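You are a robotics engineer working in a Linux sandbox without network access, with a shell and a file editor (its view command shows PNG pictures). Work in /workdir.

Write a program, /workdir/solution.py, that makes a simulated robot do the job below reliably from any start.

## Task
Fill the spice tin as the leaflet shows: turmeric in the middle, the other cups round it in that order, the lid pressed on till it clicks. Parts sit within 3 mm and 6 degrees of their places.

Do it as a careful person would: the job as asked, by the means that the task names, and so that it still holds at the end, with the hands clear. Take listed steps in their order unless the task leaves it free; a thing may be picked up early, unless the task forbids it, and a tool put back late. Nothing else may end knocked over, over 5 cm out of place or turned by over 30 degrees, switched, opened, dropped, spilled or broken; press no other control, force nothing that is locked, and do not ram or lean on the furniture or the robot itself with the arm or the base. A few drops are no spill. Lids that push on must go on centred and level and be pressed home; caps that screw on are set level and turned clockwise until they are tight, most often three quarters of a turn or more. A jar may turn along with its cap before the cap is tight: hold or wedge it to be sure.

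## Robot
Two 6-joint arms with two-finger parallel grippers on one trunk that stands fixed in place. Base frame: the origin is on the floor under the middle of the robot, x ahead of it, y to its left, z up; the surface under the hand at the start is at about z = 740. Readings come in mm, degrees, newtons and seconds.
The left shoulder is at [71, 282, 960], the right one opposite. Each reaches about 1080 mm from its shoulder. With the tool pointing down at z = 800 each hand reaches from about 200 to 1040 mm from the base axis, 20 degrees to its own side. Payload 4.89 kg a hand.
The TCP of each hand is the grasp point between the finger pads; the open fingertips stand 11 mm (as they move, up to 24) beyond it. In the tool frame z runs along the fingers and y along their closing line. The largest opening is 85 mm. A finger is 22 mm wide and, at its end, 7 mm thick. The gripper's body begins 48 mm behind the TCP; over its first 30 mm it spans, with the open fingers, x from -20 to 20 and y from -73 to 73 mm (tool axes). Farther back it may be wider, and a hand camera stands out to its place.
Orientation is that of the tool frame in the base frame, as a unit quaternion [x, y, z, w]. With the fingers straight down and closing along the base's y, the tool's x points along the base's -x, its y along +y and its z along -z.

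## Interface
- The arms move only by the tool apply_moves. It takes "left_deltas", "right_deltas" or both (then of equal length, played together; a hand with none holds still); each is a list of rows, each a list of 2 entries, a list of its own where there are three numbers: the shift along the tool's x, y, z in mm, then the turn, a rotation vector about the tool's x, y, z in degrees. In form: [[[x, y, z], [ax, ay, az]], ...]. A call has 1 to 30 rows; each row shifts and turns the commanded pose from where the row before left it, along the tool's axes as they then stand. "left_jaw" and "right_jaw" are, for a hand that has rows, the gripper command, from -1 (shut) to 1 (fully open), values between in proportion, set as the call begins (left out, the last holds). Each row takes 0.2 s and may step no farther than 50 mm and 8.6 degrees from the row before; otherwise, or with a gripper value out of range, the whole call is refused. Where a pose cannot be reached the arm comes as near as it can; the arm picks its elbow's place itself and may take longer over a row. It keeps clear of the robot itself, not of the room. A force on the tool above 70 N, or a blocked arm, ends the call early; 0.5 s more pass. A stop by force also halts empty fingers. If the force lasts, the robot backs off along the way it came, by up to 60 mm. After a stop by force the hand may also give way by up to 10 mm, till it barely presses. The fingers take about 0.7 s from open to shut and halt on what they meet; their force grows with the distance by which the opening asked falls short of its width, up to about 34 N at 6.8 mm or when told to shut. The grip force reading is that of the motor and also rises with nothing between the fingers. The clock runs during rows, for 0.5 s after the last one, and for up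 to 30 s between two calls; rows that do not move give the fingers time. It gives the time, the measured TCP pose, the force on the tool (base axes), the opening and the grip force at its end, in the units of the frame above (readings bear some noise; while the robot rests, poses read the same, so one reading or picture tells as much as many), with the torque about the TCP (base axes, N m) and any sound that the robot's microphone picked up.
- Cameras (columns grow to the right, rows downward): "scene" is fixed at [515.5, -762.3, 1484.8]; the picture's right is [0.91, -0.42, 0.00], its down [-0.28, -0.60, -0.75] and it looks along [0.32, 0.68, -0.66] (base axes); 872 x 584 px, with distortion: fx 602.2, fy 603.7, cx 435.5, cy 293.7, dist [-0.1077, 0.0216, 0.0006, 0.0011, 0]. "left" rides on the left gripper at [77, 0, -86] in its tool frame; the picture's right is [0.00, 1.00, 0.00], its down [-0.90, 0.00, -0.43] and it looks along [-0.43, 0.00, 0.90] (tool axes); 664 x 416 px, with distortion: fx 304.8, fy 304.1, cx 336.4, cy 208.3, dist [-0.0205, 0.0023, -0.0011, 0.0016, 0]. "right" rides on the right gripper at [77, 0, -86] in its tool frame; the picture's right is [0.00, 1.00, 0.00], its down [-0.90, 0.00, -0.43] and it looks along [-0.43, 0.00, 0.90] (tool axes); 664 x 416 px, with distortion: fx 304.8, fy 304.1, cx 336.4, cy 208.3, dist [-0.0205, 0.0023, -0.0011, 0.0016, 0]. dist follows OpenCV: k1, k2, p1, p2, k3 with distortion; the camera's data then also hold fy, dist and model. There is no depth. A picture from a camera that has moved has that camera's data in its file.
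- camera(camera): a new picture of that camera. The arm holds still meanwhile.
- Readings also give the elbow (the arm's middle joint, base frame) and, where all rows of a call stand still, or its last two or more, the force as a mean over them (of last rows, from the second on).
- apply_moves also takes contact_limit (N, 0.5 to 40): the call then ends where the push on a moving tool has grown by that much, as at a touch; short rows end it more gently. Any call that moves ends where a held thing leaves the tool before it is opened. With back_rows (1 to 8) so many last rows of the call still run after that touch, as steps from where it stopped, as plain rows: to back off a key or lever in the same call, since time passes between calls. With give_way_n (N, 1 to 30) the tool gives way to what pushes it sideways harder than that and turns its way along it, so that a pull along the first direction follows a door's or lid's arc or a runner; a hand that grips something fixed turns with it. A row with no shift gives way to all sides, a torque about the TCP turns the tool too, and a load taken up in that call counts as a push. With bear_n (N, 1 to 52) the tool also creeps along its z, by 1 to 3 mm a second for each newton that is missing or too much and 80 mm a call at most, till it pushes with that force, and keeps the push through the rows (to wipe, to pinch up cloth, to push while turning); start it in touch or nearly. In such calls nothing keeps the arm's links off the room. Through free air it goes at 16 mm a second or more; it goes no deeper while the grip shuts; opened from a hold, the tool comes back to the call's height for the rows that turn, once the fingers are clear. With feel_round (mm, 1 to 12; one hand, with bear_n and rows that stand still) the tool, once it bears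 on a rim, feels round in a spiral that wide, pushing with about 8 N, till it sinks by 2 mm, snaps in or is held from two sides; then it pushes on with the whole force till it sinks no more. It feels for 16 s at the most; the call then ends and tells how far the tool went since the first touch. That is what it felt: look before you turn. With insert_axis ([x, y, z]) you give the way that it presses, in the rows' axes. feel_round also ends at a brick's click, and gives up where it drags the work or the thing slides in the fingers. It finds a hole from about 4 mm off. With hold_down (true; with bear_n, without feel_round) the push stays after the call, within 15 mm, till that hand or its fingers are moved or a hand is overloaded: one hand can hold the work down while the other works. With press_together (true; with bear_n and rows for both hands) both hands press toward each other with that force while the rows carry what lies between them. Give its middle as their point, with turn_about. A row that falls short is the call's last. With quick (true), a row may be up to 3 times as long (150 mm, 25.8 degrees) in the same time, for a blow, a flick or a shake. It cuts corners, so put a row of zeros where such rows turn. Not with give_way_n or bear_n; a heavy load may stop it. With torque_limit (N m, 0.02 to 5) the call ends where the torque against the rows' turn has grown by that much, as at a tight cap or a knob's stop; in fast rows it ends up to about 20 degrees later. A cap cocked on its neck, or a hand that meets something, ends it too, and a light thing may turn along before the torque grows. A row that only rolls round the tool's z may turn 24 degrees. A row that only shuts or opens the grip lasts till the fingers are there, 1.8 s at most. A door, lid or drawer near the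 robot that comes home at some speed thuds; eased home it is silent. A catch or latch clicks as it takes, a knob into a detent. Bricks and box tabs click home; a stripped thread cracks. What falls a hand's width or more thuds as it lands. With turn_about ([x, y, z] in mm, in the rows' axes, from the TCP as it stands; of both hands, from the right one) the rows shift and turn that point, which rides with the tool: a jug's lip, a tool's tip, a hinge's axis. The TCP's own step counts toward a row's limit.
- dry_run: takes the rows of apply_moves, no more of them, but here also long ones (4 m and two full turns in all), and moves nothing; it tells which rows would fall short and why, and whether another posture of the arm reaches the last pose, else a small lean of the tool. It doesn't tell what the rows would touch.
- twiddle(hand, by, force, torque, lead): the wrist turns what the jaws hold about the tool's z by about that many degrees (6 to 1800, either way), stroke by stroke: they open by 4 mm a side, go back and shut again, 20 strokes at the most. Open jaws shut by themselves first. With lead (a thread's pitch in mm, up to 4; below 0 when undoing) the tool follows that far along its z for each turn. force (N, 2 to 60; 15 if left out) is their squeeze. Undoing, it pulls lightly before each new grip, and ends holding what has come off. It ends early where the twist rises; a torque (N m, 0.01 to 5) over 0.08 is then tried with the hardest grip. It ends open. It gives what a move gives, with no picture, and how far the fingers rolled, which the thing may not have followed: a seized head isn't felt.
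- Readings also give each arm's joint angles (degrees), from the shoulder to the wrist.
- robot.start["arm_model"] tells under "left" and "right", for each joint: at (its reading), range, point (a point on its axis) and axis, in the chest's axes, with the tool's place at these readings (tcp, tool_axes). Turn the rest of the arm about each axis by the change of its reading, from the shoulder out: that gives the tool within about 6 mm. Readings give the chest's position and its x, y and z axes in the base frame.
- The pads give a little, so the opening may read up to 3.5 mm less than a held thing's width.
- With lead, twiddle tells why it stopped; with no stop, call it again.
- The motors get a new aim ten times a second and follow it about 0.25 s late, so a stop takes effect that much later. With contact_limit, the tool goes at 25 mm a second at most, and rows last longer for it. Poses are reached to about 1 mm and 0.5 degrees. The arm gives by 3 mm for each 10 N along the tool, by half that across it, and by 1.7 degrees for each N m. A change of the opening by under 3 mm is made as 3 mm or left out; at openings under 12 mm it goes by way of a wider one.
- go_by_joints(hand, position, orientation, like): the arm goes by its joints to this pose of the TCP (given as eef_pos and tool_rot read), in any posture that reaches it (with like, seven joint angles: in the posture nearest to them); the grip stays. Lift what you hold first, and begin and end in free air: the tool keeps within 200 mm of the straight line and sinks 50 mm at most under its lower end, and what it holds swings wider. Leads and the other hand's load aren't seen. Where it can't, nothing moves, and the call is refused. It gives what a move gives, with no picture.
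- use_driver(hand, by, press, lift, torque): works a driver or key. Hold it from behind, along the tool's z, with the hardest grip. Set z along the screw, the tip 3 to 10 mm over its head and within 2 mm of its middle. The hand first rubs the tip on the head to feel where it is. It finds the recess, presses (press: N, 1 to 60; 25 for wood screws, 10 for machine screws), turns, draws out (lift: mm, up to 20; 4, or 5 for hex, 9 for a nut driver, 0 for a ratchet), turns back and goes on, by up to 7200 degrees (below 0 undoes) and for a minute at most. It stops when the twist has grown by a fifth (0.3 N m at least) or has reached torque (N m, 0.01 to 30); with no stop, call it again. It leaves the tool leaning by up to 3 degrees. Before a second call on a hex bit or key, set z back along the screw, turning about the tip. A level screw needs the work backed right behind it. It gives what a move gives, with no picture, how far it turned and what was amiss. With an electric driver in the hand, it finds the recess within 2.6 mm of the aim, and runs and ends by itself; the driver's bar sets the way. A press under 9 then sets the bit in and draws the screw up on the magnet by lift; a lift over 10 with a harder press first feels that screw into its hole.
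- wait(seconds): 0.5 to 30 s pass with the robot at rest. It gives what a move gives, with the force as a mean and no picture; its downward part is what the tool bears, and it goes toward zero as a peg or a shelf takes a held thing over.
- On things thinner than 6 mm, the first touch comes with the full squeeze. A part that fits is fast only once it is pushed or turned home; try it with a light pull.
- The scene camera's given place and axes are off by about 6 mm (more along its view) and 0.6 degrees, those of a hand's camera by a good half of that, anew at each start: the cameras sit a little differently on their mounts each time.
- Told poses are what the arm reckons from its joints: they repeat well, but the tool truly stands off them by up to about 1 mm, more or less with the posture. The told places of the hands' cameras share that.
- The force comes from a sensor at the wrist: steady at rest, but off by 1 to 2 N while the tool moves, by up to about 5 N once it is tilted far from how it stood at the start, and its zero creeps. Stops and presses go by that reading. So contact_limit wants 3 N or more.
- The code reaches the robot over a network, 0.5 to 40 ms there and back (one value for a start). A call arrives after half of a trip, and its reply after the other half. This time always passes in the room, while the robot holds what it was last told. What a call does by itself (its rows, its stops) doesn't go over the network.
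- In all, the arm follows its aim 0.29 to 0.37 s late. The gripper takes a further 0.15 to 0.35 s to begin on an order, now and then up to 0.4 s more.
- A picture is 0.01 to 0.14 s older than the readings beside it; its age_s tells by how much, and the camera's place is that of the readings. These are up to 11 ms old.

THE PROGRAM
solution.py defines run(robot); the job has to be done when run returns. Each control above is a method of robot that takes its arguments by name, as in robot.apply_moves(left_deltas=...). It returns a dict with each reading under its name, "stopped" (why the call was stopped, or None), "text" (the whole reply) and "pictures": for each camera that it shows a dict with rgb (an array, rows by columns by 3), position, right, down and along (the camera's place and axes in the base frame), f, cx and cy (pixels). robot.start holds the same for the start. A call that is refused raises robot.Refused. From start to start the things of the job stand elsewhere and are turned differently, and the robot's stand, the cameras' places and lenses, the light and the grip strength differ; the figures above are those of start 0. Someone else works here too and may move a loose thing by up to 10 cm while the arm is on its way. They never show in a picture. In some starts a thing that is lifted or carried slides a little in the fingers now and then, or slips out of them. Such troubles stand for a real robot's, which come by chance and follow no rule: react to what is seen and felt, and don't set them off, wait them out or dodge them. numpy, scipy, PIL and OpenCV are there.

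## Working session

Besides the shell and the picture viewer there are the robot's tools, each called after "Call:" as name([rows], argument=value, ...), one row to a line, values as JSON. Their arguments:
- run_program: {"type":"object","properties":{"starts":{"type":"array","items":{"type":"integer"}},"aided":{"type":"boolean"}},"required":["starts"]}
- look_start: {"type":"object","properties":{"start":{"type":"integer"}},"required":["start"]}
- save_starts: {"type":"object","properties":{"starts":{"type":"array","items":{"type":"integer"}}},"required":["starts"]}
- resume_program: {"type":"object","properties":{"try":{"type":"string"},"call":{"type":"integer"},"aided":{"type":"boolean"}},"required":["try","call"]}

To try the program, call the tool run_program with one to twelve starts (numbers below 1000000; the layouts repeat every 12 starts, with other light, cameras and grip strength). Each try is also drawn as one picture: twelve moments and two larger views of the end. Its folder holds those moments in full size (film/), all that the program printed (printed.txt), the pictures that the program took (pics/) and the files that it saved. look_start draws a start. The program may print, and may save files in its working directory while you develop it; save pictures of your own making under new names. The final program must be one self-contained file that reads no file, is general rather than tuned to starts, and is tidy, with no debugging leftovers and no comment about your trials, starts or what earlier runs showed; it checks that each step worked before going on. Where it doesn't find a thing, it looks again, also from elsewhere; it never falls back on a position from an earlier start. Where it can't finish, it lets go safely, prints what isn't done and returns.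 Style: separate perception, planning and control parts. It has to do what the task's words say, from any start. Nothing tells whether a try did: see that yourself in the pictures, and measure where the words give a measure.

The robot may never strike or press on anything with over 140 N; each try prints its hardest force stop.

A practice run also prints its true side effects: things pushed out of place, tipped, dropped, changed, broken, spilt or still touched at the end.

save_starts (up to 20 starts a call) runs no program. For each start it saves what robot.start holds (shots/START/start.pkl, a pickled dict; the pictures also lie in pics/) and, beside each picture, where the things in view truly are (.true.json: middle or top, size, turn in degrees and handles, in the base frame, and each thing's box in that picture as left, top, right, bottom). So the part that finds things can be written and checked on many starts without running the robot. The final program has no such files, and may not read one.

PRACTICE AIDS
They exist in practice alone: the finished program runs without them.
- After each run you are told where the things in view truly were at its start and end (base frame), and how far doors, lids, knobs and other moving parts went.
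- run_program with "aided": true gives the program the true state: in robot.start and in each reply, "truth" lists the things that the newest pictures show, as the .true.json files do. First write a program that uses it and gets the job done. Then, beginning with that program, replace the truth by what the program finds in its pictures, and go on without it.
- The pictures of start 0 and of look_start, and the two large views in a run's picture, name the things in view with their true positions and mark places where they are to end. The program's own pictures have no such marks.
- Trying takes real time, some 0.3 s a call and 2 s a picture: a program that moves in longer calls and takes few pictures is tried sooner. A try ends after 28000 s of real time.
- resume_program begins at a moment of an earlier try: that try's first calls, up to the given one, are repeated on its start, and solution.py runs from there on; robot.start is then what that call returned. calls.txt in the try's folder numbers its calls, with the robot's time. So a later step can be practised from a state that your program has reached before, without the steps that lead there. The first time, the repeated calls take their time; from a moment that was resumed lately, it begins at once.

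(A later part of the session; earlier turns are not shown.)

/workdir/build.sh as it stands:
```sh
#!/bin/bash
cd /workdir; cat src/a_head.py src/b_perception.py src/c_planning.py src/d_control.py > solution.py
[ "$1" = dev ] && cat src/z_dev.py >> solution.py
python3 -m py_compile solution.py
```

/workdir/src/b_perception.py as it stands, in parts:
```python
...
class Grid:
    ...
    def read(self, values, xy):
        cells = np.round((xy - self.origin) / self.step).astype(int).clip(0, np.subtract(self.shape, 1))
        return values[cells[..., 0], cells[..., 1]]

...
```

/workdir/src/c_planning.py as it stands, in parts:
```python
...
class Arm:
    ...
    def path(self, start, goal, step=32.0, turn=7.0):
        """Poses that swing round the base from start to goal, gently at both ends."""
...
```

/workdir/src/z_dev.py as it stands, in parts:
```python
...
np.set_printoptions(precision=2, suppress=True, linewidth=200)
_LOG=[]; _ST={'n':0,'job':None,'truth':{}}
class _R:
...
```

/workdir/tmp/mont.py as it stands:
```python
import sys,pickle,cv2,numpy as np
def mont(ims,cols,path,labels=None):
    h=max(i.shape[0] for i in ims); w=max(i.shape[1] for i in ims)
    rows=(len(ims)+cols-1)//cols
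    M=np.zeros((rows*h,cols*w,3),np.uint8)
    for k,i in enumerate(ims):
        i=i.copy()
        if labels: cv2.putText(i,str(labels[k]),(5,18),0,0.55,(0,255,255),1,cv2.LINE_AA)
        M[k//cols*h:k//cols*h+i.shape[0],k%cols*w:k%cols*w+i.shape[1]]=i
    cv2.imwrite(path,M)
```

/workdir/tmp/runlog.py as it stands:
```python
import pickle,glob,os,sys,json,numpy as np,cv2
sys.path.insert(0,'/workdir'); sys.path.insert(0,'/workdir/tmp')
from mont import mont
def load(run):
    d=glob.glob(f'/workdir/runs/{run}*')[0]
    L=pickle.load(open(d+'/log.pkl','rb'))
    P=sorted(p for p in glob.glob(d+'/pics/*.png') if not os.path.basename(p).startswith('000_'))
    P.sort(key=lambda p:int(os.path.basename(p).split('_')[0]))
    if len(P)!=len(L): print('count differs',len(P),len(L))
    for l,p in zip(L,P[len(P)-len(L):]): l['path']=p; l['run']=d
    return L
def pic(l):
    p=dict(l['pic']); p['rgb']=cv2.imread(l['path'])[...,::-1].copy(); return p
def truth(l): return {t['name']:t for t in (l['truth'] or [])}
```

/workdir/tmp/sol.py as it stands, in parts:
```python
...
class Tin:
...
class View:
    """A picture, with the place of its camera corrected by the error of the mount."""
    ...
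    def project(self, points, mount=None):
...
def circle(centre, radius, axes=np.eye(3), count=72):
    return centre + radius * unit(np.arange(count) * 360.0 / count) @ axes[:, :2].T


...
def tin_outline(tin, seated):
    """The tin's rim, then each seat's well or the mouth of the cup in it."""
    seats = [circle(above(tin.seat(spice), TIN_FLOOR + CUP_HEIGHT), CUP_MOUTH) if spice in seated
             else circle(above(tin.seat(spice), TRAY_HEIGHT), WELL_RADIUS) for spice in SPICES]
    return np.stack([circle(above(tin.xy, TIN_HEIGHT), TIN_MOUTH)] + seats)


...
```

Call:
run_program(starts=[0,2,3,4,5,6], aided=true)

```text
start 0: the program ran to its end; ended at 384 s after 201 calls; force stops 0; side effects: none; picture: runs/007_start0/film.png
truly, at the start (base frame, mm): spice tin middle [898.0, -80.0, 764.0], turned -90.0 degrees; turmeric cup middle [613.0, 19.0, 759.0], turned 104.0 degrees; chilli cup middle [1081.0, 190.0, 759.0], turned 128.0 degrees; salt cup middle [822.0, 225.0, 759.0], turned -125.0 degrees; mustard cup middle [757.0, 300.0, 759.0], turned 177.0 degrees; lentil cup middle [742.0, -92.0, 759.0], turned 175.0 degrees; fennel cup middle [905.0, 185.0, 759.0], turned -44.0 degrees; cumin cup middle [728.0, 231.0, 759.0], turned 5.0 degrees; spice tin lid middle [726.0, -352.0, 757.0], turned 107.0 degrees
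truly, at the end (base frame, mm): spice tin middle [898.0, -80.0, 764.0], turned -90.0 degrees; turmeric cup middle [897.0, -80.0, 764.0], turned 94.0 degrees; chilli cup middle [958.0, -80.0, 764.0], turned 149.0 degrees; salt cup middle [928.0, -132.0, 764.0], turned -90.0 degrees; mustard cup middle [867.0, -132.0, 764.0], turned -179.0 degrees; lentil cup middle [837.0, -80.0, 764.0], turned -37.0 degrees; fennel cup middle [868.0, -27.0, 764.0], turned -104.0 degrees; cumin cup middle [927.0, -29.0, 764.0], turned 29.0 degrees; spice tin lid middle [898.0, -80.0, 796.0], turned 127.0 degrees
] sup 0.93/119 
   #144 fit_tin [898.34 -80.12  -0.82] d[ 0.07 -0.42 -0.75] sup 0.83/193 ([898.0, -80.0, 764.0], 0, -90.0)
   #146 left [868.0, -26.7, 790.1] F[0.8, -0.6, 0.9] w47.6 ['stopped in row 14 (lef: the force on the tool changed by as much as ']
   #146 lowered foot [869.09 -28.36 745.05] met True seats Tin(xy=array([898.34, -80.12]), yaw=np.float64(-0.824116789385773))
   #150 fit_tin [898.35 -79.64  -0.7 ] d[0.01 0.49 0.12] sup 0.87/368 ([898.0, -80.0, 764.0], 0, -90.0)
#153 PLAN cumin [726.17 237.24] Transfer(grip=Grip(hand='right', tilt=15.0, depth=9.0), pick_heading=np.float64(36.0), place_heading=np.float64(60.0), rest=None)
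   #160 fit_cup [727.51 230.58  23.04] d[-1.09 -0.65 -0.16] sup 0.76/97 
   #163 fit_held_cup [-0.66 -0.06  0.93 -0.48] d[-0.66 -0.06  0.93] sup 0.80/103 
   #163 fit_tin [898.14 -79.13  -0.03] d[-0.21  0.51  0.67] sup 0.82/287 ([898.0, -80.0, 764.0], 0, -90.0)
   #166 fit_held_cup [0.05 0.02 0.06 0.14] d[0.05 0.02 0.06] sup 0.85/109 
   #166 fit_tin [897.69 -79.06  -0.32] d[-0.45  0.07 -0.29] sup 0.79/243 ([898.0, -80.0, 764.0], 0, -90.0)
   #168 right [926.0, -30.2, 794.6] F[-0.5, 0.0, 1.3] w48.0 ['stopped in row 14 (rig): the force on the tool changed by as much as']
   #168 lowered foot [927.3  -27.25 744.71] met True seats Tin(xy=array([897.69, -79.06]), yaw=np.float64(-0.3203246443237))
   #172 fit_tin [897.96 -79.27  -0.06] d[ 0.27 -0.21  0.26] sup 0.74/292 ([898.0, -80.0, 764.0], 0, -90.0)
#175 PLAN lid [ 721.75 -357.8 ] Transfer(grip=Grip(hand='right', tilt=8.0, depth=15.0), pick_heading=np.float64(-8.0), place_heading=np.float64(12.0), rest=None)
   #177 fit_lid [ 726.98 -352.12] d[ 0.73 -0.33] sup 0.93/150 
   #181 fit_lid [ 726.65 -352.1 ] d[-0.33  0.02] sup 0.94/107 
   #184 fit_held_lid [ 0.15  0.01  0.34 -0.39] d[0.15 0.01 0.34] sup 0.87/99 
   #184 fit_tin [898.38 -79.47  -0.48] d[ 0.42 -0.19 -0.42] sup 0.81/262 ([898.0, -80.0, 764.0], 0, -90.0)
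   #187 fit_held_lid [ 0.01 -0.02  0.04 -0.03] d[ 0.01 -0.02  0.04] sup 0.82/93 
   #187 fit_tin [897.74 -79.44  -0.29] d[-0.65  0.03  0.2 ] sup 0.82/248 ([898.0, -80.0, 764.0], 0, -90.0)
   #189 right [895.9, -79.8, 822.9] F[-0.3, 0.0, 1.0] w27.6 ['stopped in row 11 (rig): the force on the tool changed by as much as']
   #189 lowered foot [898.4  -79.04 779.98] met True seats Tin(xy=array([897.74, -79.44]), yaw=np.float64(-0.2873678060944728))
   #196 right [895.6, -79.9, 821.5] F[-4.5, -2.4, 16.2] w27.6 ['heard: snap']
The tin is filled and its lid has clicked.

start 2: the program ran to its end; ended at 350 s after 194 calls; force stops 0; side effects: none; picture: runs/007_start2/film.png
truly, at the start (base frame, mm): spice tin middle [790.0, -45.0, 764.0], turned 178.0 degrees; turmeric cup middle [723.0, 122.0, 759.0], turned 168.0 degrees; chilli cup middle [850.0, 406.0, 759.0], turned 151.0 degrees; salt cup middle [924.0, 293.0, 759.0], turned -58.0 degrees; mustard cup middle [878.0, 174.0, 759.0], turned -28.0 degrees; lentil cup middle [1017.0, -18.0, 759.0], turned -173.0 degrees; fennel cup middle [1050.0, 94.0, 759.0], turned -62.0 degrees; cumin cup middle [770.0, 250.0, 759.0], turned -116.0 degrees; spice tin lid middle [761.0, -315.0, 757.0], turned 46.0 degrees
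truly, at the end (base frame, mm): spice tin middle [790.0, -45.0, 764.0], turned 178.0 degrees; turmeric cup middle [790.0, -45.0, 764.0], turned 156.0 degrees; chilli cup middle [842.0, -16.0, 764.0], turned 155.0 degrees; salt cup middle [841.0, -76.0, 764.0], turned -102.0 degrees; mustard cup middle [788.0, -104.0, 764.0], turned -120.0 degrees; lentil cup middle [737.0, -72.0, 764.0], turned -173.0 degrees; fennel cup middle [738.0, -13.0, 764.0], turned -82.0 degrees; cumin cup middle [792.0, 15.0, 764.0], turned -120.0 degrees; spice tin lid middle [790.0, -45.0, 796.0], turned 66.0 degrees
[790.0, -45.0, 764.0], 0, 178.0)
#144 PLAN cumin [768.06 250.65] Transfer(grip=Grip(hand='left', tilt=-15.0, depth=12.0), pick_heading=np.float64(92.0), place_heading=np.float64(88.0), rest=None)
   #150 fit_cup [768.94 250.39  23.  ] d[-0.48 -0.15 -0.2 ] sup 0.85/94 
   #153 fit_held_cup [ 0.58  0.16 -1.22  1.06] d[ 0.58  0.16 -1.22] sup 0.89/101 
   #153 fit_tin [789.25 -44.07  28.36] d[ 0.66 -0.32 -0.04] sup 0.84/375 ([790.0, -45.0, 764.0], 0, 178.0)
   #156 fit_held_cup [ 0.79  0.09 -1.09  2.88] d[ 0.79  0.09 -1.09] sup 0.70/83 
   #156 fit_tin [788.94 -43.68  28.34] d[-0.31  0.39 -0.02] sup 0.76/253 ([790.0, -45.0, 764.0], 0, 178.0)
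   #158 left [791.4, 18.8, 803.6] F[-0.8, -3.0, 2.4] w47.9 ['stopped in row 6 (left the force on the tool changed by as much as w']
   #158 lowered foot [789.67  13.3  758.27] met True seats Tin(xy=array([788.94, -43.68]), yaw=np.float64(28.338623618739632))
   #160 fit_held_cup [-0.77 -0.19  1.61 -4.14] d[-0.77 -0.19  1.61] sup 0.89/97 
   #160 fit_tin [788.79 -43.8   28.34] d[-0.14 -0.13  0.  ] sup 0.74/258 ([790.0, -45.0, 764.0], 0, 178.0)
   #162 left [791.8, 20.7, 792.1] F[-0.9, 0.0, 3.7] w47.9 ['stopped in row 12 (lef: the force on the tool changed by as much as ']
   #162 lowered foot [790.3   14.93 745.44] met True seats Tin(xy=array([788.79, -43.8 ]), yaw=np.float64(28.34346160363574))
   #166 fit_tin [789.5  -43.6   28.32] d[ 0.71  0.21 -0.02] sup 0.84/409 ([790.0, -45.0, 764.0], 0, 178.0)
#168 PLAN lid [ 763.42 -315.15] Transfer(grip=Grip(hand='right', tilt=0.0, depth=15.0), pick_heading=np.float64(-4.0), place_heading=np.float64(16.0), rest=None)
   #170 fit_lid [ 761.69 -314.03] d[-0.23 -0.38] sup 0.96/149 
   #174 fit_lid [ 762.19 -313.52] d[0.51 0.51] sup 0.68/81 
   #177 fit_held_lid [-0.13  0.44  0.9   0.29] d[-0.13  0.44  0.9 ] sup 0.92/109 
   #177 fit_tin [790.16 -43.67  28.31] d[ 0.66 -0.07 -0.01] sup 0.90/287 ([790.0, -45.0, 764.0], 0, 178.0)
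   #180 fit_held_lid [ 0.03 -0.   -0.06 -0.04] d[ 0.03 -0.   -0.06] sup 0.87/104 
   #180 fit_tin [790.64 -43.73  28.25] d[ 0.49 -0.07 -0.06] sup 0.94/282 ([790.0, -45.0, 764.0], 0, 178.0)
   #182 right [789.8, -44.8, 822.6] F[0.1, -0.1, 1.8] w27.5 ['stopped in row 11 (rig): the force on the tool changed by as much as']
   #182 lowered foot [790.45 -43.87 779.58] met True seats Tin(xy=array([790.64, -43.73]), yaw=np.float64(28.25052117421944))
   #189 right [789.8, -45.1, 821.1] F[-3.5, -3.7, 18.0] w27.5 ['heard: snap']
The tin is filled and its lid has clicked.

start 3: the program ran to its end; ended at 395 s after 211 calls; force stops 0; side effects: none; picture: runs/007_start3/film.png
truly, at the start (base frame, mm): spice tin middle [855.0, -62.0, 764.0], turned -88.0 degrees; turmeric cup middle [708.0, 219.0, 759.0], turned 180.0 degrees; chilli cup middle [997.0, 83.0, 759.0], turned -4.0 degrees; salt cup middle [807.0, 375.0, 759.0], turned -40.0 degrees; mustard cup middle [950.0, 316.0, 759.0], turned 54.0 degrees; lentil cup middle [803.0, 85.0, 759.0], turned 71.0 degrees; fennel cup middle [807.0, 172.0, 759.0], turned -62.0 degrees; cumin cup middle [888.0, 123.0, 759.0], turned -120.0 degrees; spice tin lid middle [794.0, -371.0, 757.0], turned -30.0 degrees
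truly, at the end (base frame, mm): spice tin middle [855.0, -62.0, 764.0], turned -88.0 degrees; turmeric cup middle [855.0, -63.0, 764.0], turned 160.0 degrees; chilli cup middle [915.0, -60.0, 764.0], turned -1.0 degrees; salt cup middle [888.0, -113.0, 764.0], turned -33.0 degrees; mustard cup middle [827.0, -116.0, 764.0], turned -83.0 degrees; lentil cup middle [795.0, -65.0, 764.0], turned -145.0 degrees; fennel cup middle [823.0, -13.0, 764.0], turned 51.0 degrees; cumin cup middle [883.0, -10.0, 764.0], turned -128.0 degrees; spice tin lid middle [855.0, -62.0, 796.0], turned -6.0 degrees
] sup 0.96/122 
   #156 fit_tin [855.37 -62.55   1.89] d[-0.21  0.34  0.14] sup 0.74/261 ([856.0, -62.0, 764.0], 0, -88.0)
   #158 left [823.7, -12.2, 788.7] F[0.1, 0.3, 0.1] w47.6 ['stopped in row 13 (lef: the force on the tool changed by as much as ']
   #158 lowered foot [824.28 -10.84 744.6 ] met True seats Tin(xy=array([855.37, -62.55]), yaw=np.float64(1.892227625069497))
   #162 fit_tin [855.72 -62.96   1.77] d[ 0.36 -0.42 -0.12] sup 0.84/386 ([856.0, -62.0, 764.0], 0, -88.0)
#164 PLAN cumin [889.42 122.38] Transfer(grip=Grip(hand='left', tilt=-33.0, depth=9.0), pick_heading=np.float64(84.0), place_heading=np.float64(76.0), rest=None)
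   #170 fit_cup [890.89 123.13  22.88] d[ 1.21 -0.01 -0.32] sup 0.81/72 
   #173 fit_held_cup [ 0.03 -0.01 -0.1   0.56] d[ 0.03 -0.01 -0.1 ] sup 0.86/81 
   #173 fit_tin [856.53 -62.82   1.96] d[0.81 0.15 0.19] sup 0.81/374 ([856.0, -62.0, 764.0], 0, -88.0)
   #176 fit_held_cup [-0.02  0.01  0.08 -0.24] d[-0.02  0.01  0.08] sup 0.78/71 
   #176 fit_tin [856.43 -62.49   1.93] d[-0.1   0.32 -0.02] sup 0.73/324 ([856.0, -62.0, 764.0], 0, -88.0)
   #178 left [886.0, -0.0, 793.1] F[0.5, 0.2, 2.5] w47.6 ['stopped in row 13 (lef: the force on the tool changed by as much as ']
   #178 lowered foot [884.58  -9.08 745.03] met True seats Tin(xy=array([856.43, -62.49]), yaw=np.float64(1.9333760929352406))
   #182 fit_tin [856.49 -62.78   1.9 ] d[ 0.06 -0.28 -0.03] sup 0.79/425 ([856.0, -62.0, 764.0], 0, -88.0)
#185 PLAN lid [ 790.97 -369.4 ] Transfer(grip=Grip(hand='right', tilt=0.0, depth=15.0), pick_heading=np.float64(-8.0), place_heading=np.float64(16.0), rest=None)
   #187 fit_lid [ 793.46 -370.8 ] d[0.99 0.1 ] sup 0.97/150 
   #191 fit_lid [ 793.63 -371.76] d[ 0.16 -0.97] sup 0.78/89 
   #194 fit_held_lid [-0.11  0.1   0.61  0.14] d[-0.11  0.1   0.61] sup 0.89/103 
   #194 fit_tin [855.6  -63.5    2.47] d[-0.89 -0.73  0.56] sup 0.90/290 ([856.0, -62.0, 764.0], 0, -88.0)
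   #197 fit_held_lid [ 0.8  -0.01 -0.6  -1.4 ] d[ 0.8  -0.01 -0.6 ] sup 0.82/94 
   #197 fit_tin [855.35 -63.67   2.44] d[-0.25 -0.16 -0.03] sup 0.90/271 ([856.0, -62.0, 764.0], 0, -88.0)
   #199 right [856.0, -62.6, 822.6] F[-0.4, 0.4, 0.9] w27.6 ['stopped in row 11 (rig): the force on the tool changed by as much as']
   #199 lowered foot [855.26 -63.08 780.33] met True seats Tin(xy=array([855.35, -63.67]), yaw=np.float64(2.443783909006469))
   #206 right [855.9, -62.6, 821.5] F[0.3, -0.3, 17.0] w27.6 ['heard: snap']
The tin is filled and its lid has clicked.

start 4: the program ran to its end; ended at 360 s after 199 calls; force stops 0; side effects: none; picture: runs/007_start4/film.png
truly, at the start (base frame, mm): spice tin middle [858.0, 84.0, 764.0], turned -98.0 degrees; turmeric cup middle [655.0, 93.0, 759.0], turned -173.0 degrees; chilli cup middle [655.0, 304.0, 759.0], turned 60.0 degrees; salt cup middle [909.0, 276.0, 759.0], turned -31.0 degrees; mustard cup middle [801.0, 318.0, 759.0], turned 88.0 degrees; lentil cup middle [1020.0, 324.0, 759.0], turned -20.0 degrees; fennel cup middle [880.0, 417.0, 759.0], turned -122.0 degrees; cumin cup middle [628.0, 200.0, 759.0], turned 107.0 degrees; spice tin lid middle [886.0, -223.0, 757.0], turned -117.0 degrees
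truly, at the end (base frame, mm): spice tin middle [858.0, 84.0, 764.0], turned -98.0 degrees; turmeric cup middle [858.0, 84.0, 764.0], turned -169.0 degrees; chilli cup middle [917.0, 77.0, 764.0], turned 44.0 degrees; salt cup middle [881.0, 29.0, 764.0], turned -111.0 degrees; mustard cup middle [821.0, 36.0, 764.0], turned -52.0 degrees; lentil cup middle [798.0, 93.0, 764.0], turned -31.0 degrees; fennel cup middle [835.0, 139.0, 764.0], turned -11.0 degrees; cumin cup middle [894.0, 132.0, 764.0], turned 167.0 degrees; spice tin lid middle [858.0, 84.0, 796.0], turned -97.0 degrees
[858.0, 84.0, 764.0], 0, -98.0)
#144 PLAN cumin [627.29 198.7 ] Transfer(grip=Grip(hand='left', tilt=0.0, depth=9.0), pick_heading=np.float64(-8.0), place_heading=np.float64(52.0), rest=None)
   #150 fit_cup [627.32 200.92  23.02] d[ 0.07  0.63 -0.18] sup 0.92/116 
   #153 fit_held_cup [-0.19 -0.    0.23 -0.14] d[-0.19 -0.    0.23] sup 0.93/117 
   #153 fit_tin [857.53  84.28  -7.25] d[-0.29  0.08  0.18] sup 0.88/347 ([858.0, 84.0, 764.0], 0, -98.0)
   #156 fit_held_cup [-0.01  0.02  0.11  0.03] d[-0.01  0.02  0.11] sup 0.90/113 
   #156 fit_tin [857.3  84.2  -7.2] d[-0.23 -0.08  0.05] sup 0.86/282 ([858.0, 84.0, 764.0], 0, -98.0)
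   #158 left [893.6, 131.1, 796.0] F[1.4, 0.1, 0.9] w47.6 ['stopped in row 13 (lef: the force on the tool changed by as much as ']
   #158 lowered foot [893.32 131.8  745.2 ] met True seats Tin(xy=array([857.3,  84.2]), yaw=np.float64(-7.203566384984671))
   #162 fit_tin [857.55  84.26  -7.18] d[0.25 0.06 0.03] sup 0.89/384 ([858.0, 84.0, 764.0], 0, -98.0)
#164 PLAN lid [ 886.16 -222.27] Transfer(grip=Grip(hand='right', tilt=15.0, depth=15.0), pick_heading=np.float64(4.0), place_heading=np.float64(24.0), rest=None)
   #167 fit_tin [857.12  83.43  -6.93] d[-0.43 -0.83  0.25] sup 0.88/507 ([858.0, 84.0, 764.0], 0, -98.0)
   #169 fit_tin [857.88  84.39  -6.99] d[ 0.75  0.96 -0.06] sup 0.77/409 ([858.0, 84.0, 764.0], 0, -98.0)
   #171 fit_tin [856.18  85.22  -6.87] d[-1.69  0.82  0.13] sup 0.85/451 ([858.0, 84.0, 764.0], 0, -98.0)
   #171 fit_mount [857.02  84.85  -6.88   0.45   0.54   1.31   0.     0.06   0.01] d[-0.04  0.5  -0.02] sup 0.89/1461 ([858.0, 84.0, 764.0], 0, -98.0)
   #173 fit_lid [ 885.01 -222.58] d[ 0.35 -0.31] sup 0.98/155 
   #177 fit_lid [ 885.31 -221.35] d[0.3  1.22] sup 0.80/93 
   #180 fit_held_lid [-0.05 -0.15  0.41  0.16] d[-0.05 -0.15  0.41] sup 0.89/104 
   #180 fit_tin [857.21  84.79  -6.93] d[ 0.19 -0.06 -0.05] sup 0.87/284 ([858.0, 84.0, 764.0], 0, -98.0)
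   #183 fit_held_lid [ 0.01  0.    0.01 -0.01] d[0.01 0.   0.01] sup 0.85/99 
   #183 fit_tin [857.2   84.73  -6.92] d[-0.01 -0.06  0.01] sup 0.86/250 ([858.0, 84.0, 764.0], 0, -98.0)
   #185 right [853.4, 83.0, 821.8] F[-0.5, 0.8, 1.7] w27.6 ['stopped in row 11 (rig): the force on the tool changed by as much as']
   #185 lowered foot [856.87  85.41 779.74] met True seats Tin(xy=array([857.2 ,  84.73]), yaw=np.float64(-6.92319549896141))
   #193 right [853.5, 82.5, 820.5] F[0.0, 1.7, 17.1] w27.6 ['heard: snap']
The tin is filled and its lid has clicked.

start 5: the program ran to its end; ended at 368 s after 196 calls; force stops 0; side effects: none; picture: runs/007_start5/film.png
truly, at the start (base frame, mm): spice tin middle [774.0, 4.0, 764.0], turned -89.0 degrees; turmeric cup middle [661.0, 231.0, 759.0], turned 142.0 degrees; chilli cup middle [925.0, -88.0, 759.0], turned -101.0 degrees; salt cup middle [965.0, 149.0, 759.0], turned 55.0 degrees; mustard cup middle [771.0, 166.0, 759.0], turned -109.0 degrees; lentil cup middle [643.0, 342.0, 759.0], turned 76.0 degrees; fennel cup middle [862.0, 264.0, 759.0], turned -59.0 degrees; cumin cup middle [873.0, 450.0, 759.0], turned -167.0 degrees; spice tin lid middle [710.0, -308.0, 757.0], turned 178.0 degrees
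truly, at the end (base frame, mm): spice tin middle [774.0, 4.0, 764.0], turned -89.0 degrees; turmeric cup middle [774.0, 4.0, 764.0], turned 126.0 degrees; chilli cup middle [833.0, 5.0, 764.0], turned -92.0 degrees; salt cup middle [804.0, -47.0, 764.0], turned -8.0 degrees; mustard cup middle [745.0, -49.0, 764.0], turned 151.0 degrees; lentil cup middle [713.0, 3.0, 764.0], turned -116.0 degrees; fennel cup middle [743.0, 55.0, 764.0], turned 45.0 degrees; cumin cup middle [803.0, 56.0, 764.0], turned -119.0 degrees; spice tin lid middle [774.0, 4.0, 796.0], turned -162.0 degrees
04 0.06 0.03] sup 0.94/118 
   #142 fit_tin [774.09   4.29   1.02] d[ 0.29  0.24 -0.06] sup 0.75/272 ([774.0, 4.0, 764.0], 0, -89.0)
   #144 left [743.3, 54.1, 789.4] F[-0.4, -0.1, 1.2] w48.1 ['stopped in row 13 (lef: the force on the tool changed by as much as ']
   #144 lowered foot [742.68  54.67 743.97] met True seats Tin(xy=array([774.09,   4.29]), yaw=np.float64(1.0182962191333012))
   #148 fit_tin [773.97   3.88   1.09] d[-0.13 -0.4   0.07] sup 0.82/372 ([774.0, 4.0, 764.0], 0, -89.0)
#150 PLAN cumin [867.29 449.42] Transfer(grip=Grip(hand='left', tilt=0.0, depth=9.0), pick_heading=np.float64(12.0), place_heading=np.float64(60.0), rest=None)
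   #156 fit_cup [872.56 450.74  22.99] d[-0.37  0.75 -0.21] sup 0.80/101 
   #159 fit_held_cup [-0.31 -0.04  0.35  0.12] d[-0.31 -0.04  0.35] sup 0.94/118 
   #159 fit_tin [773.84   3.92   1.14] d[-0.13  0.04  0.05] sup 0.83/321 ([774.0, 4.0, 764.0], 0, -89.0)
   #162 fit_held_cup [ 0.1   0.04  0.07 -0.17] d[0.1  0.04 0.07] sup 0.90/113 
   #162 fit_tin [773.8    4.     1.15] d[-0.03  0.08  0.01] sup 0.69/229 ([774.0, 4.0, 764.0], 0, -89.0)
   #164 left [802.9, 55.9, 795.1] F[-0.1, -0.6, 0.6] w48.1 ['stopped in row 13 (lef: the force on the tool changed by as much as ']
   #164 lowered foot [802.58  55.93 744.86] met True seats Tin(xy=array([773.8,   4. ]), yaw=np.float64(1.1519141252880785))
   #168 fit_tin [773.71   3.84   1.1 ] d[-0.09 -0.16 -0.06] sup 0.85/360 ([774.0, 4.0, 764.0], 0, -89.0)
#170 PLAN lid [ 713.76 -307.9 ] Transfer(grip=Grip(hand='right', tilt=0.0, depth=15.0), pick_heading=np.float64(0.0), place_heading=np.float64(20.0), rest=None)
   #172 fit_lid [ 710.31 -307.48] d[-0.45  0.42] sup 0.97/154 
   #176 fit_lid [ 710.13 -307.49] d[-0.18 -0.  ] sup 0.92/106 
   #179 fit_held_lid [-0.02  0.02  0.22 -0.02] d[-0.02  0.02  0.22] sup 0.93/107 
   #179 fit_tin [773.58   4.16   1.29] d[-0.13  0.32  0.19] sup 0.85/274 ([774.0, 4.0, 764.0], 0, -89.0)
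   #182 fit_held_lid [-0.01  0.   -0.03 -0.02] d[-0.01  0.   -0.03] sup 0.88/101 
   #182 fit_tin [773.74   4.05   1.31] d[ 0.16 -0.1   0.02] sup 0.83/241 ([774.0, 4.0, 764.0], 0, -89.0)
   #184 right [774.3, 3.9, 822.8] F[0.2, 0.0, 0.7] w28.1 ['stopped in row 11 (rig): the force on the tool changed by as much as']
   #184 lowered foot [773.88   4.39 779.79] met True seats Tin(xy=array([773.74,   4.05]), yaw=np.float64(1.3083571975349677))
   #191 right [774.2, 4.2, 821.5] F[-2.2, 0.0, 17.0] w28.1 ['heard: snap']
The tin is filled and its lid has clicked.

start 6: the program ran to its end; ended at 342 s after 188 calls; force stops 0; side effects: none; picture: runs/007_start6/film.png
truly, at the start (base frame, mm): spice tin middle [835.0, 0.0, 764.0], turned -90.0 degrees; turmeric cup middle [812.0, 220.0, 759.0], turned -53.0 degrees; chilli cup middle [982.0, 23.0, 759.0], turned -14.0 degrees; salt cup middle [980.0, 186.0, 759.0], turned 53.0 degrees; mustard cup middle [673.0, -25.0, 759.0], turned 121.0 degrees; lentil cup middle [655.0, 79.0, 759.0], turned -128.0 degrees; fennel cup middle [927.0, 338.0, 759.0], turned -67.0 degrees; cumin cup middle [686.0, 225.0, 759.0], turned -85.0 degrees; spice tin lid middle [754.0, -251.0, 757.0], turned 11.0 degrees
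truly, at the end (base frame, mm): spice tin middle [835.0, 0.0, 764.0], turned -90.0 degrees; turmeric cup middle [835.0, 0.0, 764.0], turned -69.0 degrees; chilli cup middle [894.0, 1.0, 764.0], turned -5.0 degrees; salt cup middle [866.0, -52.0, 764.0], turned -11.0 degrees; mustard cup middle [806.0, -51.0, 764.0], turned 17.0 degrees; lentil cup middle [775.0, 0.0, 764.0], turned 8.0 degrees; fennel cup middle [805.0, 52.0, 764.0], turned 33.0 degrees; cumin cup middle [865.0, 52.0, 764.0], turned -20.0 degrees; spice tin lid middle [835.0, 0.0, 796.0], turned 27.0 degrees
 0.05 0.04] sup 0.89/112 
   #134 fit_tin [834.28   0.04  -0.15] d[-0.11 -0.36 -0.09] sup 0.61/191 ([835.0, 0.0, 764.0], 0, -90.0)
   #136 left [804.4, 53.6, 788.4] F[-0.6, 0.4, 1.6] w48.1 ['stopped in row 13 (lef: the force on the tool changed by as much as ']
   #136 lowered foot [805.01  51.25 743.85] met True seats Tin(xy=array([834.28,   0.04]), yaw=np.float64(-0.14807456633266153))
   #140 fit_tin [834.41   0.29  -0.01] d[0.13 0.25 0.14] sup 0.87/366 ([835.0, 0.0, 764.0], 0, -90.0)
#142 PLAN cumin [685.81 222.46] Transfer(grip=Grip(hand='left', tilt=0.0, depth=9.0), pick_heading=np.float64(-4.0), place_heading=np.float64(60.0), rest=None)
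   #148 fit_cup [684.18 225.29  23.06] d[-0.21  0.02 -0.14] sup 0.91/115 
   #151 fit_held_cup [-0.08 -0.04  0.06 -0.06] d[-0.08 -0.04  0.06] sup 0.90/113 
   #151 fit_tin [834.32   0.22   0.2 ] d[-0.09 -0.07  0.2 ] sup 0.86/317 ([835.0, 0.0, 764.0], 0, -90.0)
   #154 fit_held_cup [ 0.04 -0.    0.07 -0.05] d[ 0.04 -0.    0.07] sup 0.88/111 
   #154 fit_tin [834.41   0.01   0.12] d[ 0.08 -0.21 -0.08] sup 0.83/268 ([835.0, 0.0, 764.0], 0, -90.0)
   #156 left [864.0, 51.1, 795.0] F[-0.4, 0.6, 2.0] w47.1 ['stopped in row 13 (lef: the force on the tool changed by as much as ']
   #156 lowered foot [863.87  50.49 744.62] met True seats Tin(xy=array([834.41,   0.01]), yaw=np.float64(0.12127396892175439))
   #160 fit_tin [834.02   0.12   0.1 ] d[-0.39  0.11 -0.02] sup 0.84/345 ([835.0, 0.0, 764.0], 0, -90.0)
#162 PLAN lid [ 754.07 -248.34] Transfer(grip=Grip(hand='right', tilt=0.0, depth=15.0), pick_heading=np.float64(4.0), place_heading=np.float64(20.0), rest=None)
   #164 fit_lid [ 753.44 -250.45] d[ 0.88 -0.61] sup 0.98/155 
   #168 fit_lid [ 753.35 -249.63] d[-0.09  0.82] sup 0.96/111 
   #171 fit_held_lid [-0.07 -0.02  0.37  0.05] d[-0.07 -0.02  0.37] sup 0.89/105 
   #171 fit_tin [834.14   0.6    0.48] d[0.12 0.48 0.38] sup 0.80/252 ([835.0, 0.0, 764.0], 0, -90.0)
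   #174 fit_held_lid [-0.01 -0.02  0.02  0.02] d[-0.01 -0.02  0.02] sup 0.86/102 
   #174 fit_tin [834.26   0.65   0.47] d[ 0.12  0.05 -0.01] sup 0.79/228 ([835.0, 0.0, 764.0], 0, -90.0)
   #176 right [835.3, -0.2, 822.5] F[0.6, 0.3, 0.6] w27.6 ['stopped in row 11 (rig): the force on the tool changed by as much as']
   #176 lowered foot [834.72   0.6  779.98] met True seats Tin(xy=array([834.26,   0.65]), yaw=np.float64(0.471316036632296))
   #183 right [835.1, -0.3, 820.8] F[-3.0, -1.8, 16.2] w27.6 ['heard: snap']
The tin is filled and its lid has clicked.
```

```bash
cd /workdir && python3 - <<'E'
p='src/z_dev.py'; s=open(p).read()
s=s.replace("_LOG=[];","import builtins\n_F=open('dev.txt','w')\ndef _p(*a): builtins.print(*a,file=_F,flush=True)\ndef print(*a): _p(*a); builtins.print(*a)\n_LOG=[];")
head,tail=s.split("_LOG=[];")
tail=tail.replace("print(","_p(")
open(p,'w').write(head+"_LOG=[];"+tail)
E
./build.sh dev; cat > tmp/sum.py <<'E'
import sys,glob,re,os
for d in sorted(glob.glob(f'/workdir/runs/{sys.argv[1]}*'),key=lambda d:int(d.split('start')[-1])):
    f=d+'/dev.txt' if os.path.exists(d+'/dev.txt') else d+'/printed.txt'
    out=[]
    for l in open(f):
        m=re.search(r"PLAN (\w+).*hand='(\w)\w+', tilt=([-\d.]+), depth=([\d.]+).*rest=(.*)\)",l)
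        if m: out.append(f"{m[1][:3]}:{m[2]}{float(m[3]):+.0f}/{float(m[4]):.0f}"+('' if m[5].startswith('None') else 'R'))
        m=re.search(r"lowered foot \[.* ([\d.]+) *\] met",l)
        if m and not(742<float(m[1])<747 or 778<float(m[1])<781.5): out.append(f"<{float(m[1]):.0f}>")
        if re.match(r"[a-zN]",l): out.append('['+l.strip()+']')
    print(d.split('/')[-1],' '.join(out))
E
python3 tmp/sum.py 007
```

```text
007_start0 tur:r+8/15 [turmeric: the fingers didn't close on the turmeric] tur:r+8/15 chi:l-40/15 sal:r-25/12 mus:r-25/12 len:r+0/15 fen:l+8/15 cum:r+15/9 lid:r+8/15
007_start2 tur:l+0/15 chi:l+0/15 sal:l+8/15 mus:l+0/15 len:r-33/15 fen:l-33/15 cum:l-15/12 <758> lid:r+0/15
007_start3 tur:r+8/15 chi:l+22/15 sal:l-25/15 mus:l+0/15R mus:r+0/15 len:l+0/15 [lentil: the lentil isn't where it was] len:r+0/15 fen:l+0/15 cum:l-33/9 lid:r+0/15
007_start4 tur:l+0/15 chi:l+8/15 sal:l+8/15 mus:l+0/15 len:l+15/15 fen:l+0/15 [fennel: the cup has left the fingers] fen:l+0/15 cum:l+0/9 lid:r+15/15
007_start5 tur:l+0/15 chi:r+8/15 [chilli: the fingers didn't close on the chilli] chi:r+22/15 sal:l+15/15 mus:l+0/15 len:l+0/15 fen:l+0/15 cum:l+0/9 lid:r+0/15
007_start6 tur:l+0/15 chi:l+22/15 sal:l+15/15 mus:l+0/15 len:r+0/15 fen:l+0/15 cum:l+0/9 lid:r+0/15
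```

Call:
run_program(starts=[1,7,8,9,10,11], aided=true)

```text
start 1: the program ran to its end; ended at 422 s after 223 calls; force stops 0; side effects: none; picture: runs/008_start1/film.png
truly, at the start (base frame, mm): spice tin middle [801.0, 5.0, 764.0], turned -88.0 degrees; turmeric cup middle [691.0, 251.0, 759.0], turned -127.0 degrees; chilli cup middle [1008.0, -78.0, 759.0], turned -99.0 degrees; salt cup middle [792.0, 313.0, 759.0], turned 48.0 degrees; mustard cup middle [954.0, 308.0, 759.0], turned 172.0 degrees; lentil cup middle [950.0, 117.0, 759.0], turned -64.0 degrees; fennel cup middle [849.0, 400.0, 759.0], turned -162.0 degrees; cumin cup middle [775.0, 157.0, 759.0], turned 166.0 degrees; spice tin lid middle [907.0, -331.0, 757.0], turned -75.0 degrees
truly, at the end (base frame, mm): spice tin middle [801.0, 5.0, 764.0], turned -88.0 degrees; turmeric cup middle [801.0, 5.0, 764.0], turned 177.0 degrees; chilli cup middle [861.0, 7.0, 764.0], turned -147.0 degrees; salt cup middle [833.0, -45.0, 764.0], turned -10.0 degrees; mustard cup middle [773.0, -49.0, 764.0], turned 48.0 degrees; lentil cup middle [740.0, 2.0, 764.0], turned 18.0 degrees; fennel cup middle [769.0, 55.0, 764.0], turned -61.0 degrees; cumin cup middle [828.0, 58.0, 764.0], turned -101.0 degrees; spice tin lid middle [801.0, 5.0, 796.0], turned -52.0 degrees
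turmeric: the fingers didn't close on the turmeric
salt: the cup has left the fingers
lentil: the cup has left the fingers
The tin is filled and its lid has clicked.

start 7: the program ran to its end; ended at 402 s after 198 calls; force stops 0; side effects: none; picture: runs/008_start7/film.png
truly, at the start (base frame, mm): spice tin middle [874.0, 20.0, 764.0], turned -92.0 degrees; turmeric cup middle [929.0, 198.0, 759.0], turned -135.0 degrees; chilli cup middle [715.0, 372.0, 759.0], turned -172.0 degrees; salt cup middle [1004.0, 356.0, 759.0], turned 42.0 degrees; mustard cup middle [768.0, 274.0, 759.0], turned -14.0 degrees; lentil cup middle [922.0, 298.0, 759.0], turned 154.0 degrees; fennel cup middle [844.0, 295.0, 759.0], turned 112.0 degrees; cumin cup middle [1022.0, -43.0, 759.0], turned -69.0 degrees; spice tin lid middle [904.0, -273.0, 757.0], turned -120.0 degrees
truly, at the end (base frame, mm): spice tin middle [874.0, 20.0, 764.0], turned -92.0 degrees; turmeric cup middle [873.0, 20.0, 764.0], turned -147.0 degrees; chilli cup middle [933.0, 18.0, 764.0], turned 164.0 degrees; salt cup middle [901.0, -32.0, 764.0], turned -38.0 degrees; mustard cup middle [841.0, -30.0, 764.0], turned -146.0 degrees; lentil cup middle [814.0, 23.0, 764.0], turned 134.0 degrees; fennel cup middle [845.0, 73.0, 764.0], turned -148.0 degrees; cumin cup middle [1022.0, -43.0, 759.0], turned -69.0 degrees; spice tin lid middle [904.0, -273.0, 757.0], turned -120.0 degrees
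cumin: the hand's camera doesn't see the tin
cumin: the hand's camera doesn't see the tin
cumin: the hand's camera doesn't see the tin
cumin: the hand's camera doesn't see the tin
cumin: the hand's camera doesn't see the tin
cumin: the hand's camera doesn't see the tin
cumin: the hand's camera doesn't see the tin
cumin: the hand's camera doesn't see the tin
gave up on the cumin
Not done: cumin, lid

start 8: the program ran to its end; ended at 349 s after 190 calls; force stops 0; side effects: none; picture: runs/008_start8/film.png
truly, at the start (base frame, mm): spice tin middle [868.0, -38.0, 764.0], turned -72.0 degrees; turmeric cup middle [648.0, 181.0, 759.0], turned 140.0 degrees; chilli cup middle [699.0, 367.0, 759.0], turned 3.0 degrees; salt cup middle [938.0, 290.0, 759.0], turned -25.0 degrees; mustard cup middle [694.0, 55.0, 759.0], turned 45.0 degrees; lentil cup middle [753.0, 254.0, 759.0], turned -5.0 degrees; fennel cup middle [966.0, 396.0, 759.0], turned 2.0 degrees; cumin cup middle [738.0, 179.0, 759.0], turned 23.0 degrees; spice tin lid middle [773.0, -356.0, 757.0], turned 140.0 degrees
truly, at the end (base frame, mm): spice tin middle [868.0, -37.0, 764.0], turned -72.0 degrees; turmeric cup middle [869.0, -38.0, 764.0], turned 119.0 degrees; chilli cup middle [925.0, -19.0, 764.0], turned -5.0 degrees; salt cup middle [913.0, -77.0, 764.0], turned -81.0 degrees; mustard cup middle [857.0, -96.0, 764.0], turned -95.0 degrees; lentil cup middle [812.0, -56.0, 764.0], turned 162.0 degrees; fennel cup middle [824.0, 4.0, 764.0], turned -54.0 degrees; cumin cup middle [882.0, 22.0, 764.0], turned 15.0 degrees; spice tin lid middle [868.0, -37.0, 796.0], turned 160.0 degrees
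The tin is filled and its lid has clicked.

start 9: the program ran to its end; ended at 128 s after 60 calls; force stops 0; side effects: none; picture: runs/008_start9/film.png
truly, at the start (base frame, mm): spice tin middle [661.0, 106.0, 764.0], turned -161.0 degrees; turmeric cup middle [884.0, 322.0, 759.0], turned -120.0 degrees; chilli cup middle [977.0, 385.0, 759.0], turned 158.0 degrees; salt cup middle [780.0, 364.0, 759.0], turned -29.0 degrees; mustard cup middle [848.0, 181.0, 759.0], turned 12.0 degrees; lentil cup middle [619.0, 276.0, 759.0], turned 75.0 degrees; fennel cup middle [1010.0, 113.0, 759.0], turned 8.0 degrees; cumin cup middle [951.0, 197.0, 759.0], turned 13.0 degrees; spice tin lid middle [802.0, -265.0, 757.0], turned 158.0 degrees
truly, at the end (base frame, mm): spice tin middle [661.0, 106.0, 764.0], turned -161.0 degrees; turmeric cup middle [884.0, 322.0, 759.0], turned -120.0 degrees; chilli cup middle [977.0, 385.0, 759.0], turned 158.0 degrees; salt cup middle [780.0, 364.0, 759.0], turned -29.0 degrees; mustard cup middle [848.0, 181.0, 759.0], turned 12.0 degrees; lentil cup middle [619.0, 276.0, 759.0], turned 75.0 degrees; fennel cup middle [1010.0, 113.0, 759.0], turned 8.0 degrees; cumin cup middle [951.0, 197.0, 759.0], turned 13.0 degrees; spice tin lid middle [802.0, -265.0, 757.0], turned 158.0 degrees
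survey: the hand's camera doesn't see the tin
survey: the hand's camera doesn't see the tin
survey: the hand's camera doesn't see the tin
survey: the hand's camera doesn't see the tin
survey: the hand's camera doesn't see the tin
survey: the hand's camera doesn't see the tin
survey: the hand's camera doesn't see the tin
survey: the hand's camera doesn't see the tin
gave up on the survey
Not done: turmeric, chilli, salt, mustard, lentil, fennel, cumin, lid

start 10: the program ran to its end; ended at 494 s after 287 calls; force stops 0; side effects: none; picture: runs/008_start10/film.png
truly, at the start (base frame, mm): spice tin middle [839.0, 113.0, 764.0], turned -89.0 degrees; turmeric cup middle [741.0, 363.0, 759.0], turned 31.0 degrees; chilli cup middle [577.0, 144.0, 759.0], turned -92.0 degrees; salt cup middle [835.0, 394.0, 759.0], turned -3.0 degrees; mustard cup middle [1024.0, 441.0, 759.0], turned -102.0 degrees; lentil cup middle [1057.0, 365.0, 759.0], turned -5.0 degrees; fennel cup middle [941.0, 398.0, 759.0], turned 36.0 degrees; cumin cup middle [910.0, 288.0, 759.0], turned -97.0 degrees; spice tin lid middle [850.0, -176.0, 757.0], turned 144.0 degrees
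truly, at the end (base frame, mm): spice tin middle [835.0, 107.0, 764.0], turned -89.0 degrees; turmeric cup middle [836.0, 107.0, 764.0], turned 9.0 degrees; chilli cup middle [896.0, 109.0, 764.0], turned -88.0 degrees; salt cup middle [867.0, 56.0, 764.0], turned -80.0 degrees; mustard cup middle [808.0, 54.0, 764.0], turned -23.0 degrees; lentil cup middle [776.0, 107.0, 764.0], turned -9.0 degrees; fennel cup middle [805.0, 159.0, 764.0], turned -29.0 degrees; cumin cup middle [865.0, 161.0, 764.0], turned -37.0 degrees; spice tin lid middle [835.0, 107.0, 796.0], turned 167.0 degrees
salt: the cup has left the fingers
mustard: the cup didn't come to stand on the table
fennel: the fingers didn't close on the fennel
lid: the lid has left the fingers
The tin is filled and its lid has clicked.

start 11: the program ran to its end; ended at 422 s after 220 calls; force stops 0; side effects: none; picture: runs/008_start11/film.png
truly, at the start (base frame, mm): spice tin middle [754.0, -51.0, 764.0], turned -86.0 degrees; turmeric cup middle [807.0, 188.0, 759.0], turned -89.0 degrees; chilli cup middle [629.0, 264.0, 759.0], turned -45.0 degrees; salt cup middle [953.0, 330.0, 759.0], turned 150.0 degrees; mustard cup middle [738.0, 293.0, 759.0], turned -113.0 degrees; lentil cup middle [980.0, 221.0, 759.0], turned -13.0 degrees; fennel cup middle [695.0, 151.0, 759.0], turned 125.0 degrees; cumin cup middle [944.0, 59.0, 759.0], turned 111.0 degrees; spice tin lid middle [851.0, -307.0, 757.0], turned 69.0 degrees
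truly, at the end (base frame, mm): spice tin middle [754.0, -51.0, 764.0], turned -86.0 degrees; turmeric cup middle [754.0, -51.0, 764.0], turned -105.0 degrees; chilli cup middle [814.0, -47.0, 764.0], turned -69.0 degrees; salt cup middle [788.0, -101.0, 764.0], turned 81.0 degrees; mustard cup middle [727.0, -104.0, 764.0], turned 123.0 degrees; lentil cup middle [694.0, -54.0, 764.0], turned 51.0 degrees; fennel cup middle [721.0, 0.0, 764.0], turned -159.0 degrees; cumin cup middle [781.0, 3.0, 764.0], turned 91.0 degrees; spice tin lid middle [754.0, -51.0, 796.0], turned 89.0 degrees
salt: what the fingers hold doesn't look like the salt
salt: what the fingers hold doesn't look like the salt
salt: what the fingers hold doesn't look like the salt
The tin is filled and its lid has clicked.
```

```bash
cd /workdir && python3 tmp/sum.py 008; head -12 runs/008_start9/dev.txt | cut -c1-170; echo; grep -n -m1 -B8 -A3 "doesn't see" runs/008_start7/dev.txt | cut -c1-170; python3 - <<'E'
import sys; sys.path.insert(0,'/workdir/tmp')
from runlog import *
import sol as S
ims=[];lab=[]
for run in ('008_start9','008_start7'):
    L=load(run); C=[l for l in L if l['who'][-2]=='calibrate']
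    for l in (C[:3] if run[-1]=='9' else C[3:6]):
        v=S.View(pic(l),l['mount'],l['table']); im=cv2.imread(l['path']); w=l['world']; tin=S.Tin(*w['tin'])
        for u in v.project(S.tin_outline(tin,w['seated']))[:,::2].reshape(-1,2): cv2.circle(im,tuple(np.round(u).astype(int).tolist()),1,(255,0,255),-1)
        ims.append(im); lab.append(f"{run} {l['n']} {l['cam']}")
mont(ims,3,'tmp/a.png',lab)
E
```

```text
008_start1 tur:l+0/15 [turmeric: the fingers didn't close on the turmeric] tur:l+0/15 chi:r-25/15 sal:l+8/15 [salt: the cup has left the fingers] sal:l+8/15 mus:l+0/15 len:l-15/15 [lentil: the cup has left the fingers] len:l+0/15 fen:l+0/15 cum:l+0/9 lid:r+0/15
008_start7 tur:l+8/15 chi:l+15/15 sal:l+22/15 mus:l+0/15 len:l+0/15 fen:l+0/15 cum:r-40/9 [cumin: the hand's camera doesn't see the tin] cum:r-40/9 [cumin: the hand's camera doesn't see the tin] cum:r-40/9 [cumin: the hand's camera doesn't see the tin] cum:r-40/9 [cumin: the hand's camera doesn't see the tin] cum:r-40/9 [cumin: the hand's camera doesn't see the tin] cum:r-40/9 [cumin: the hand's camera doesn't see the tin] cum:r-40/9 [cumin: the hand's camera doesn't see the tin] cum:r-40/9 [cumin: the hand's camera doesn't see the tin] [gave up on the cumin] [Not done: cumin, lid]
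008_start8 tur:r+0/15 chi:l+22/15 sal:l+22/15 mus:r+0/15 len:l+0/15 fen:l+8/15 cum:l-15/9 lid:r+0/15
008_start9 [survey: the hand's camera doesn't see the tin] [survey: the hand's camera doesn't see the tin] [survey: the hand's camera doesn't see the tin] [survey: the hand's camera doesn't see the tin] [survey: the hand's camera doesn't see the tin] [survey: the hand's camera doesn't see the tin] [survey: the hand's camera doesn't see the tin] [survey: the hand's camera doesn't see the tin] [gave up on the survey] [Not done: turmeric, chilli, salt, mustard, lentil, fennel, cumin, lid]
008_start10 tur:l+0/15 chi:l+0/15 sal:l+0/15 [salt: the cup has left the fingers] sal:l+0/15 mus:l-15/15 <759> <762> <765> <763> <766> <763> <763> <763> <764> <763> <762> <762> [mustard: the cup didn't come to stand on the table] mus:l-15/15 len:l+22/12 fen:l+0/15 [fennel: the fingers didn't close on the fennel] fen:l+8/15 cum:l+0/9 lid:r+8/15 [lid: the lid has left the fingers] lid:r+8/15
008_start11 tur:l+0/15 chi:r+0/15 sal:l+0/15 [salt: what the fingers hold doesn't look like the salt] sal:l+0/15 [salt: what the fingers hold doesn't look like the salt] sal:l+0/15 [salt: what the fingers hold doesn't look like the salt] sal:l+0/15 mus:l+0/15 len:l-15/15 fen:r+0/15 cum:l-33/9 lid:r+0/15
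   #5 fit_tin [655.32 111.28 -11.46] d[ 5.53 -2.15 -0.58] sup 0.48/275 ([661.0, 106.0, 764.0], 0, -161.0)
   #5 fit_tin [659.23 109.42 -10.97] d[ 0.45  0.49 -0.09] sup 0.68/389 ([661.0, 106.0, 764.0], 0, -161.0)
   #7 fit_tin [656.6  107.56 -11.03] d[-2.63 -1.86 -0.06] sup 0.50/268 ([661.0, 106.0, 764.0], 0, -161.0)
   #7 fit_tin [656.58 107.69 -11.04] d[ 0.35 -1.73 -0.07] sup 0.49/265 ([661.0, 106.0, 764.0], 0, -161.0)
survey: the hand's camera doesn't see the tin
   #12 fit_tin [655.49 111.38 -11.53] d[ 5.68 -2.05 -0.6 ] sup 0.47/269 ([661.0, 106.0, 764.0], 0, -161.0)
   #12 fit_tin [659.49 109.65 -10.97] d[ 0.67 -0.78 -0.03] sup 0.62/355 ([661.0, 106.0, 764.0], 0, -161.0)
   #14 fit_tin [656.74 107.68 -10.91] d[-2.74 -1.97  0.05] sup 0.49/263 ([661.0, 106.0, 764.0], 0, -161.0)
   #14 fit_tin [656.65 107.78 -10.89] d[ 0.16 -1.88  0.07] sup 0.47/254 ([661.0, 106.0, 764.0], 0, -161.0)
survey: the hand's camera doesn't see the tin
   #19 fit_tin [655.43 111.25 -11.4 ] d[ 5.69 -2.24 -0.5 ] sup 0.47/272 ([661.0, 106.0, 764.0], 0, -161.0)
   #19 fit_tin [659.36 109.5  -10.95] d[ 0.61  0.51 -0.06] sup 0.67/385 ([661.0, 106.0, 764.0], 0, -161.0)

56-   #127 fit_tin [873.13  19.92  -2.7 ] d[ 0.46 -0.56  0.1 ] sup 0.77/274 ([874.0, 20.0, 764.0], 0, -92.0)
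57-   #129 left [845.2, 72.2, 788.8] F[0.7, 1.1, 0.5] w48.1 ['stopped in row 13 (lef: the force on the tool changed by as much as ']
58-   #129 lowered foot [844.68  72.81 744.05] met True seats Tin(xy=array([873.13,  19.92]), yaw=np.float64(-2.699988036546809))
59-   #133 fit_tin [872.97  20.36  -2.48] d[-0.16  0.44  0.22] sup 0.77/357 ([874.0, 20.0, 764.0], 0, -92.0)
60-#135 PLAN cumin [1022.5   -43.02] Transfer(grip=Grip(hand='right', tilt=-40.0, depth=9.0), pick_heading=np.float64(176.0), place_heading=np.float64(-172.0), rest=None)
61-   #137 fit_tin [874.17  19.36  -2.48] d[ 1.2  -0.99 -0.  ] sup 0.72/412 ([874.0, 20.0, 764.0], 0, -92.0)
62-   #139 fit_tin [875.1   21.85  -2.71] d[ 0.93  2.49 -0.23] sup 0.45/241 ([874.0, 20.0, 764.0], 0, -92.0)
63-   #139 fit_tin [875.66  22.58  -2.42] d[-0.01  0.21  0.06] sup 0.47/251 ([874.0, 20.0, 764.0], 0, -92.0)
64:cumin: the hand's camera doesn't see the tin
65-#143 PLAN cumin [1022.64  -43.09] Transfer(grip=Grip(hand='right', tilt=-40.0, depth=9.0), pick_heading=np.float64(176.0), place_heading=np.float64(-172.0), rest=None)
66-   #145 fit_tin [874.11  19.3   -2.53] d[-0.06 -0.06 -0.05] sup 0.74/421 ([874.0, 20.0, 764.0], 0, -92.0)
67-   #147 fit_tin [874.89  21.52  -2.98] d[ 0.78  2.22 -0.45] sup 0.44/233 ([874.0, 20.0, 764.0], 0, -92.0)
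```

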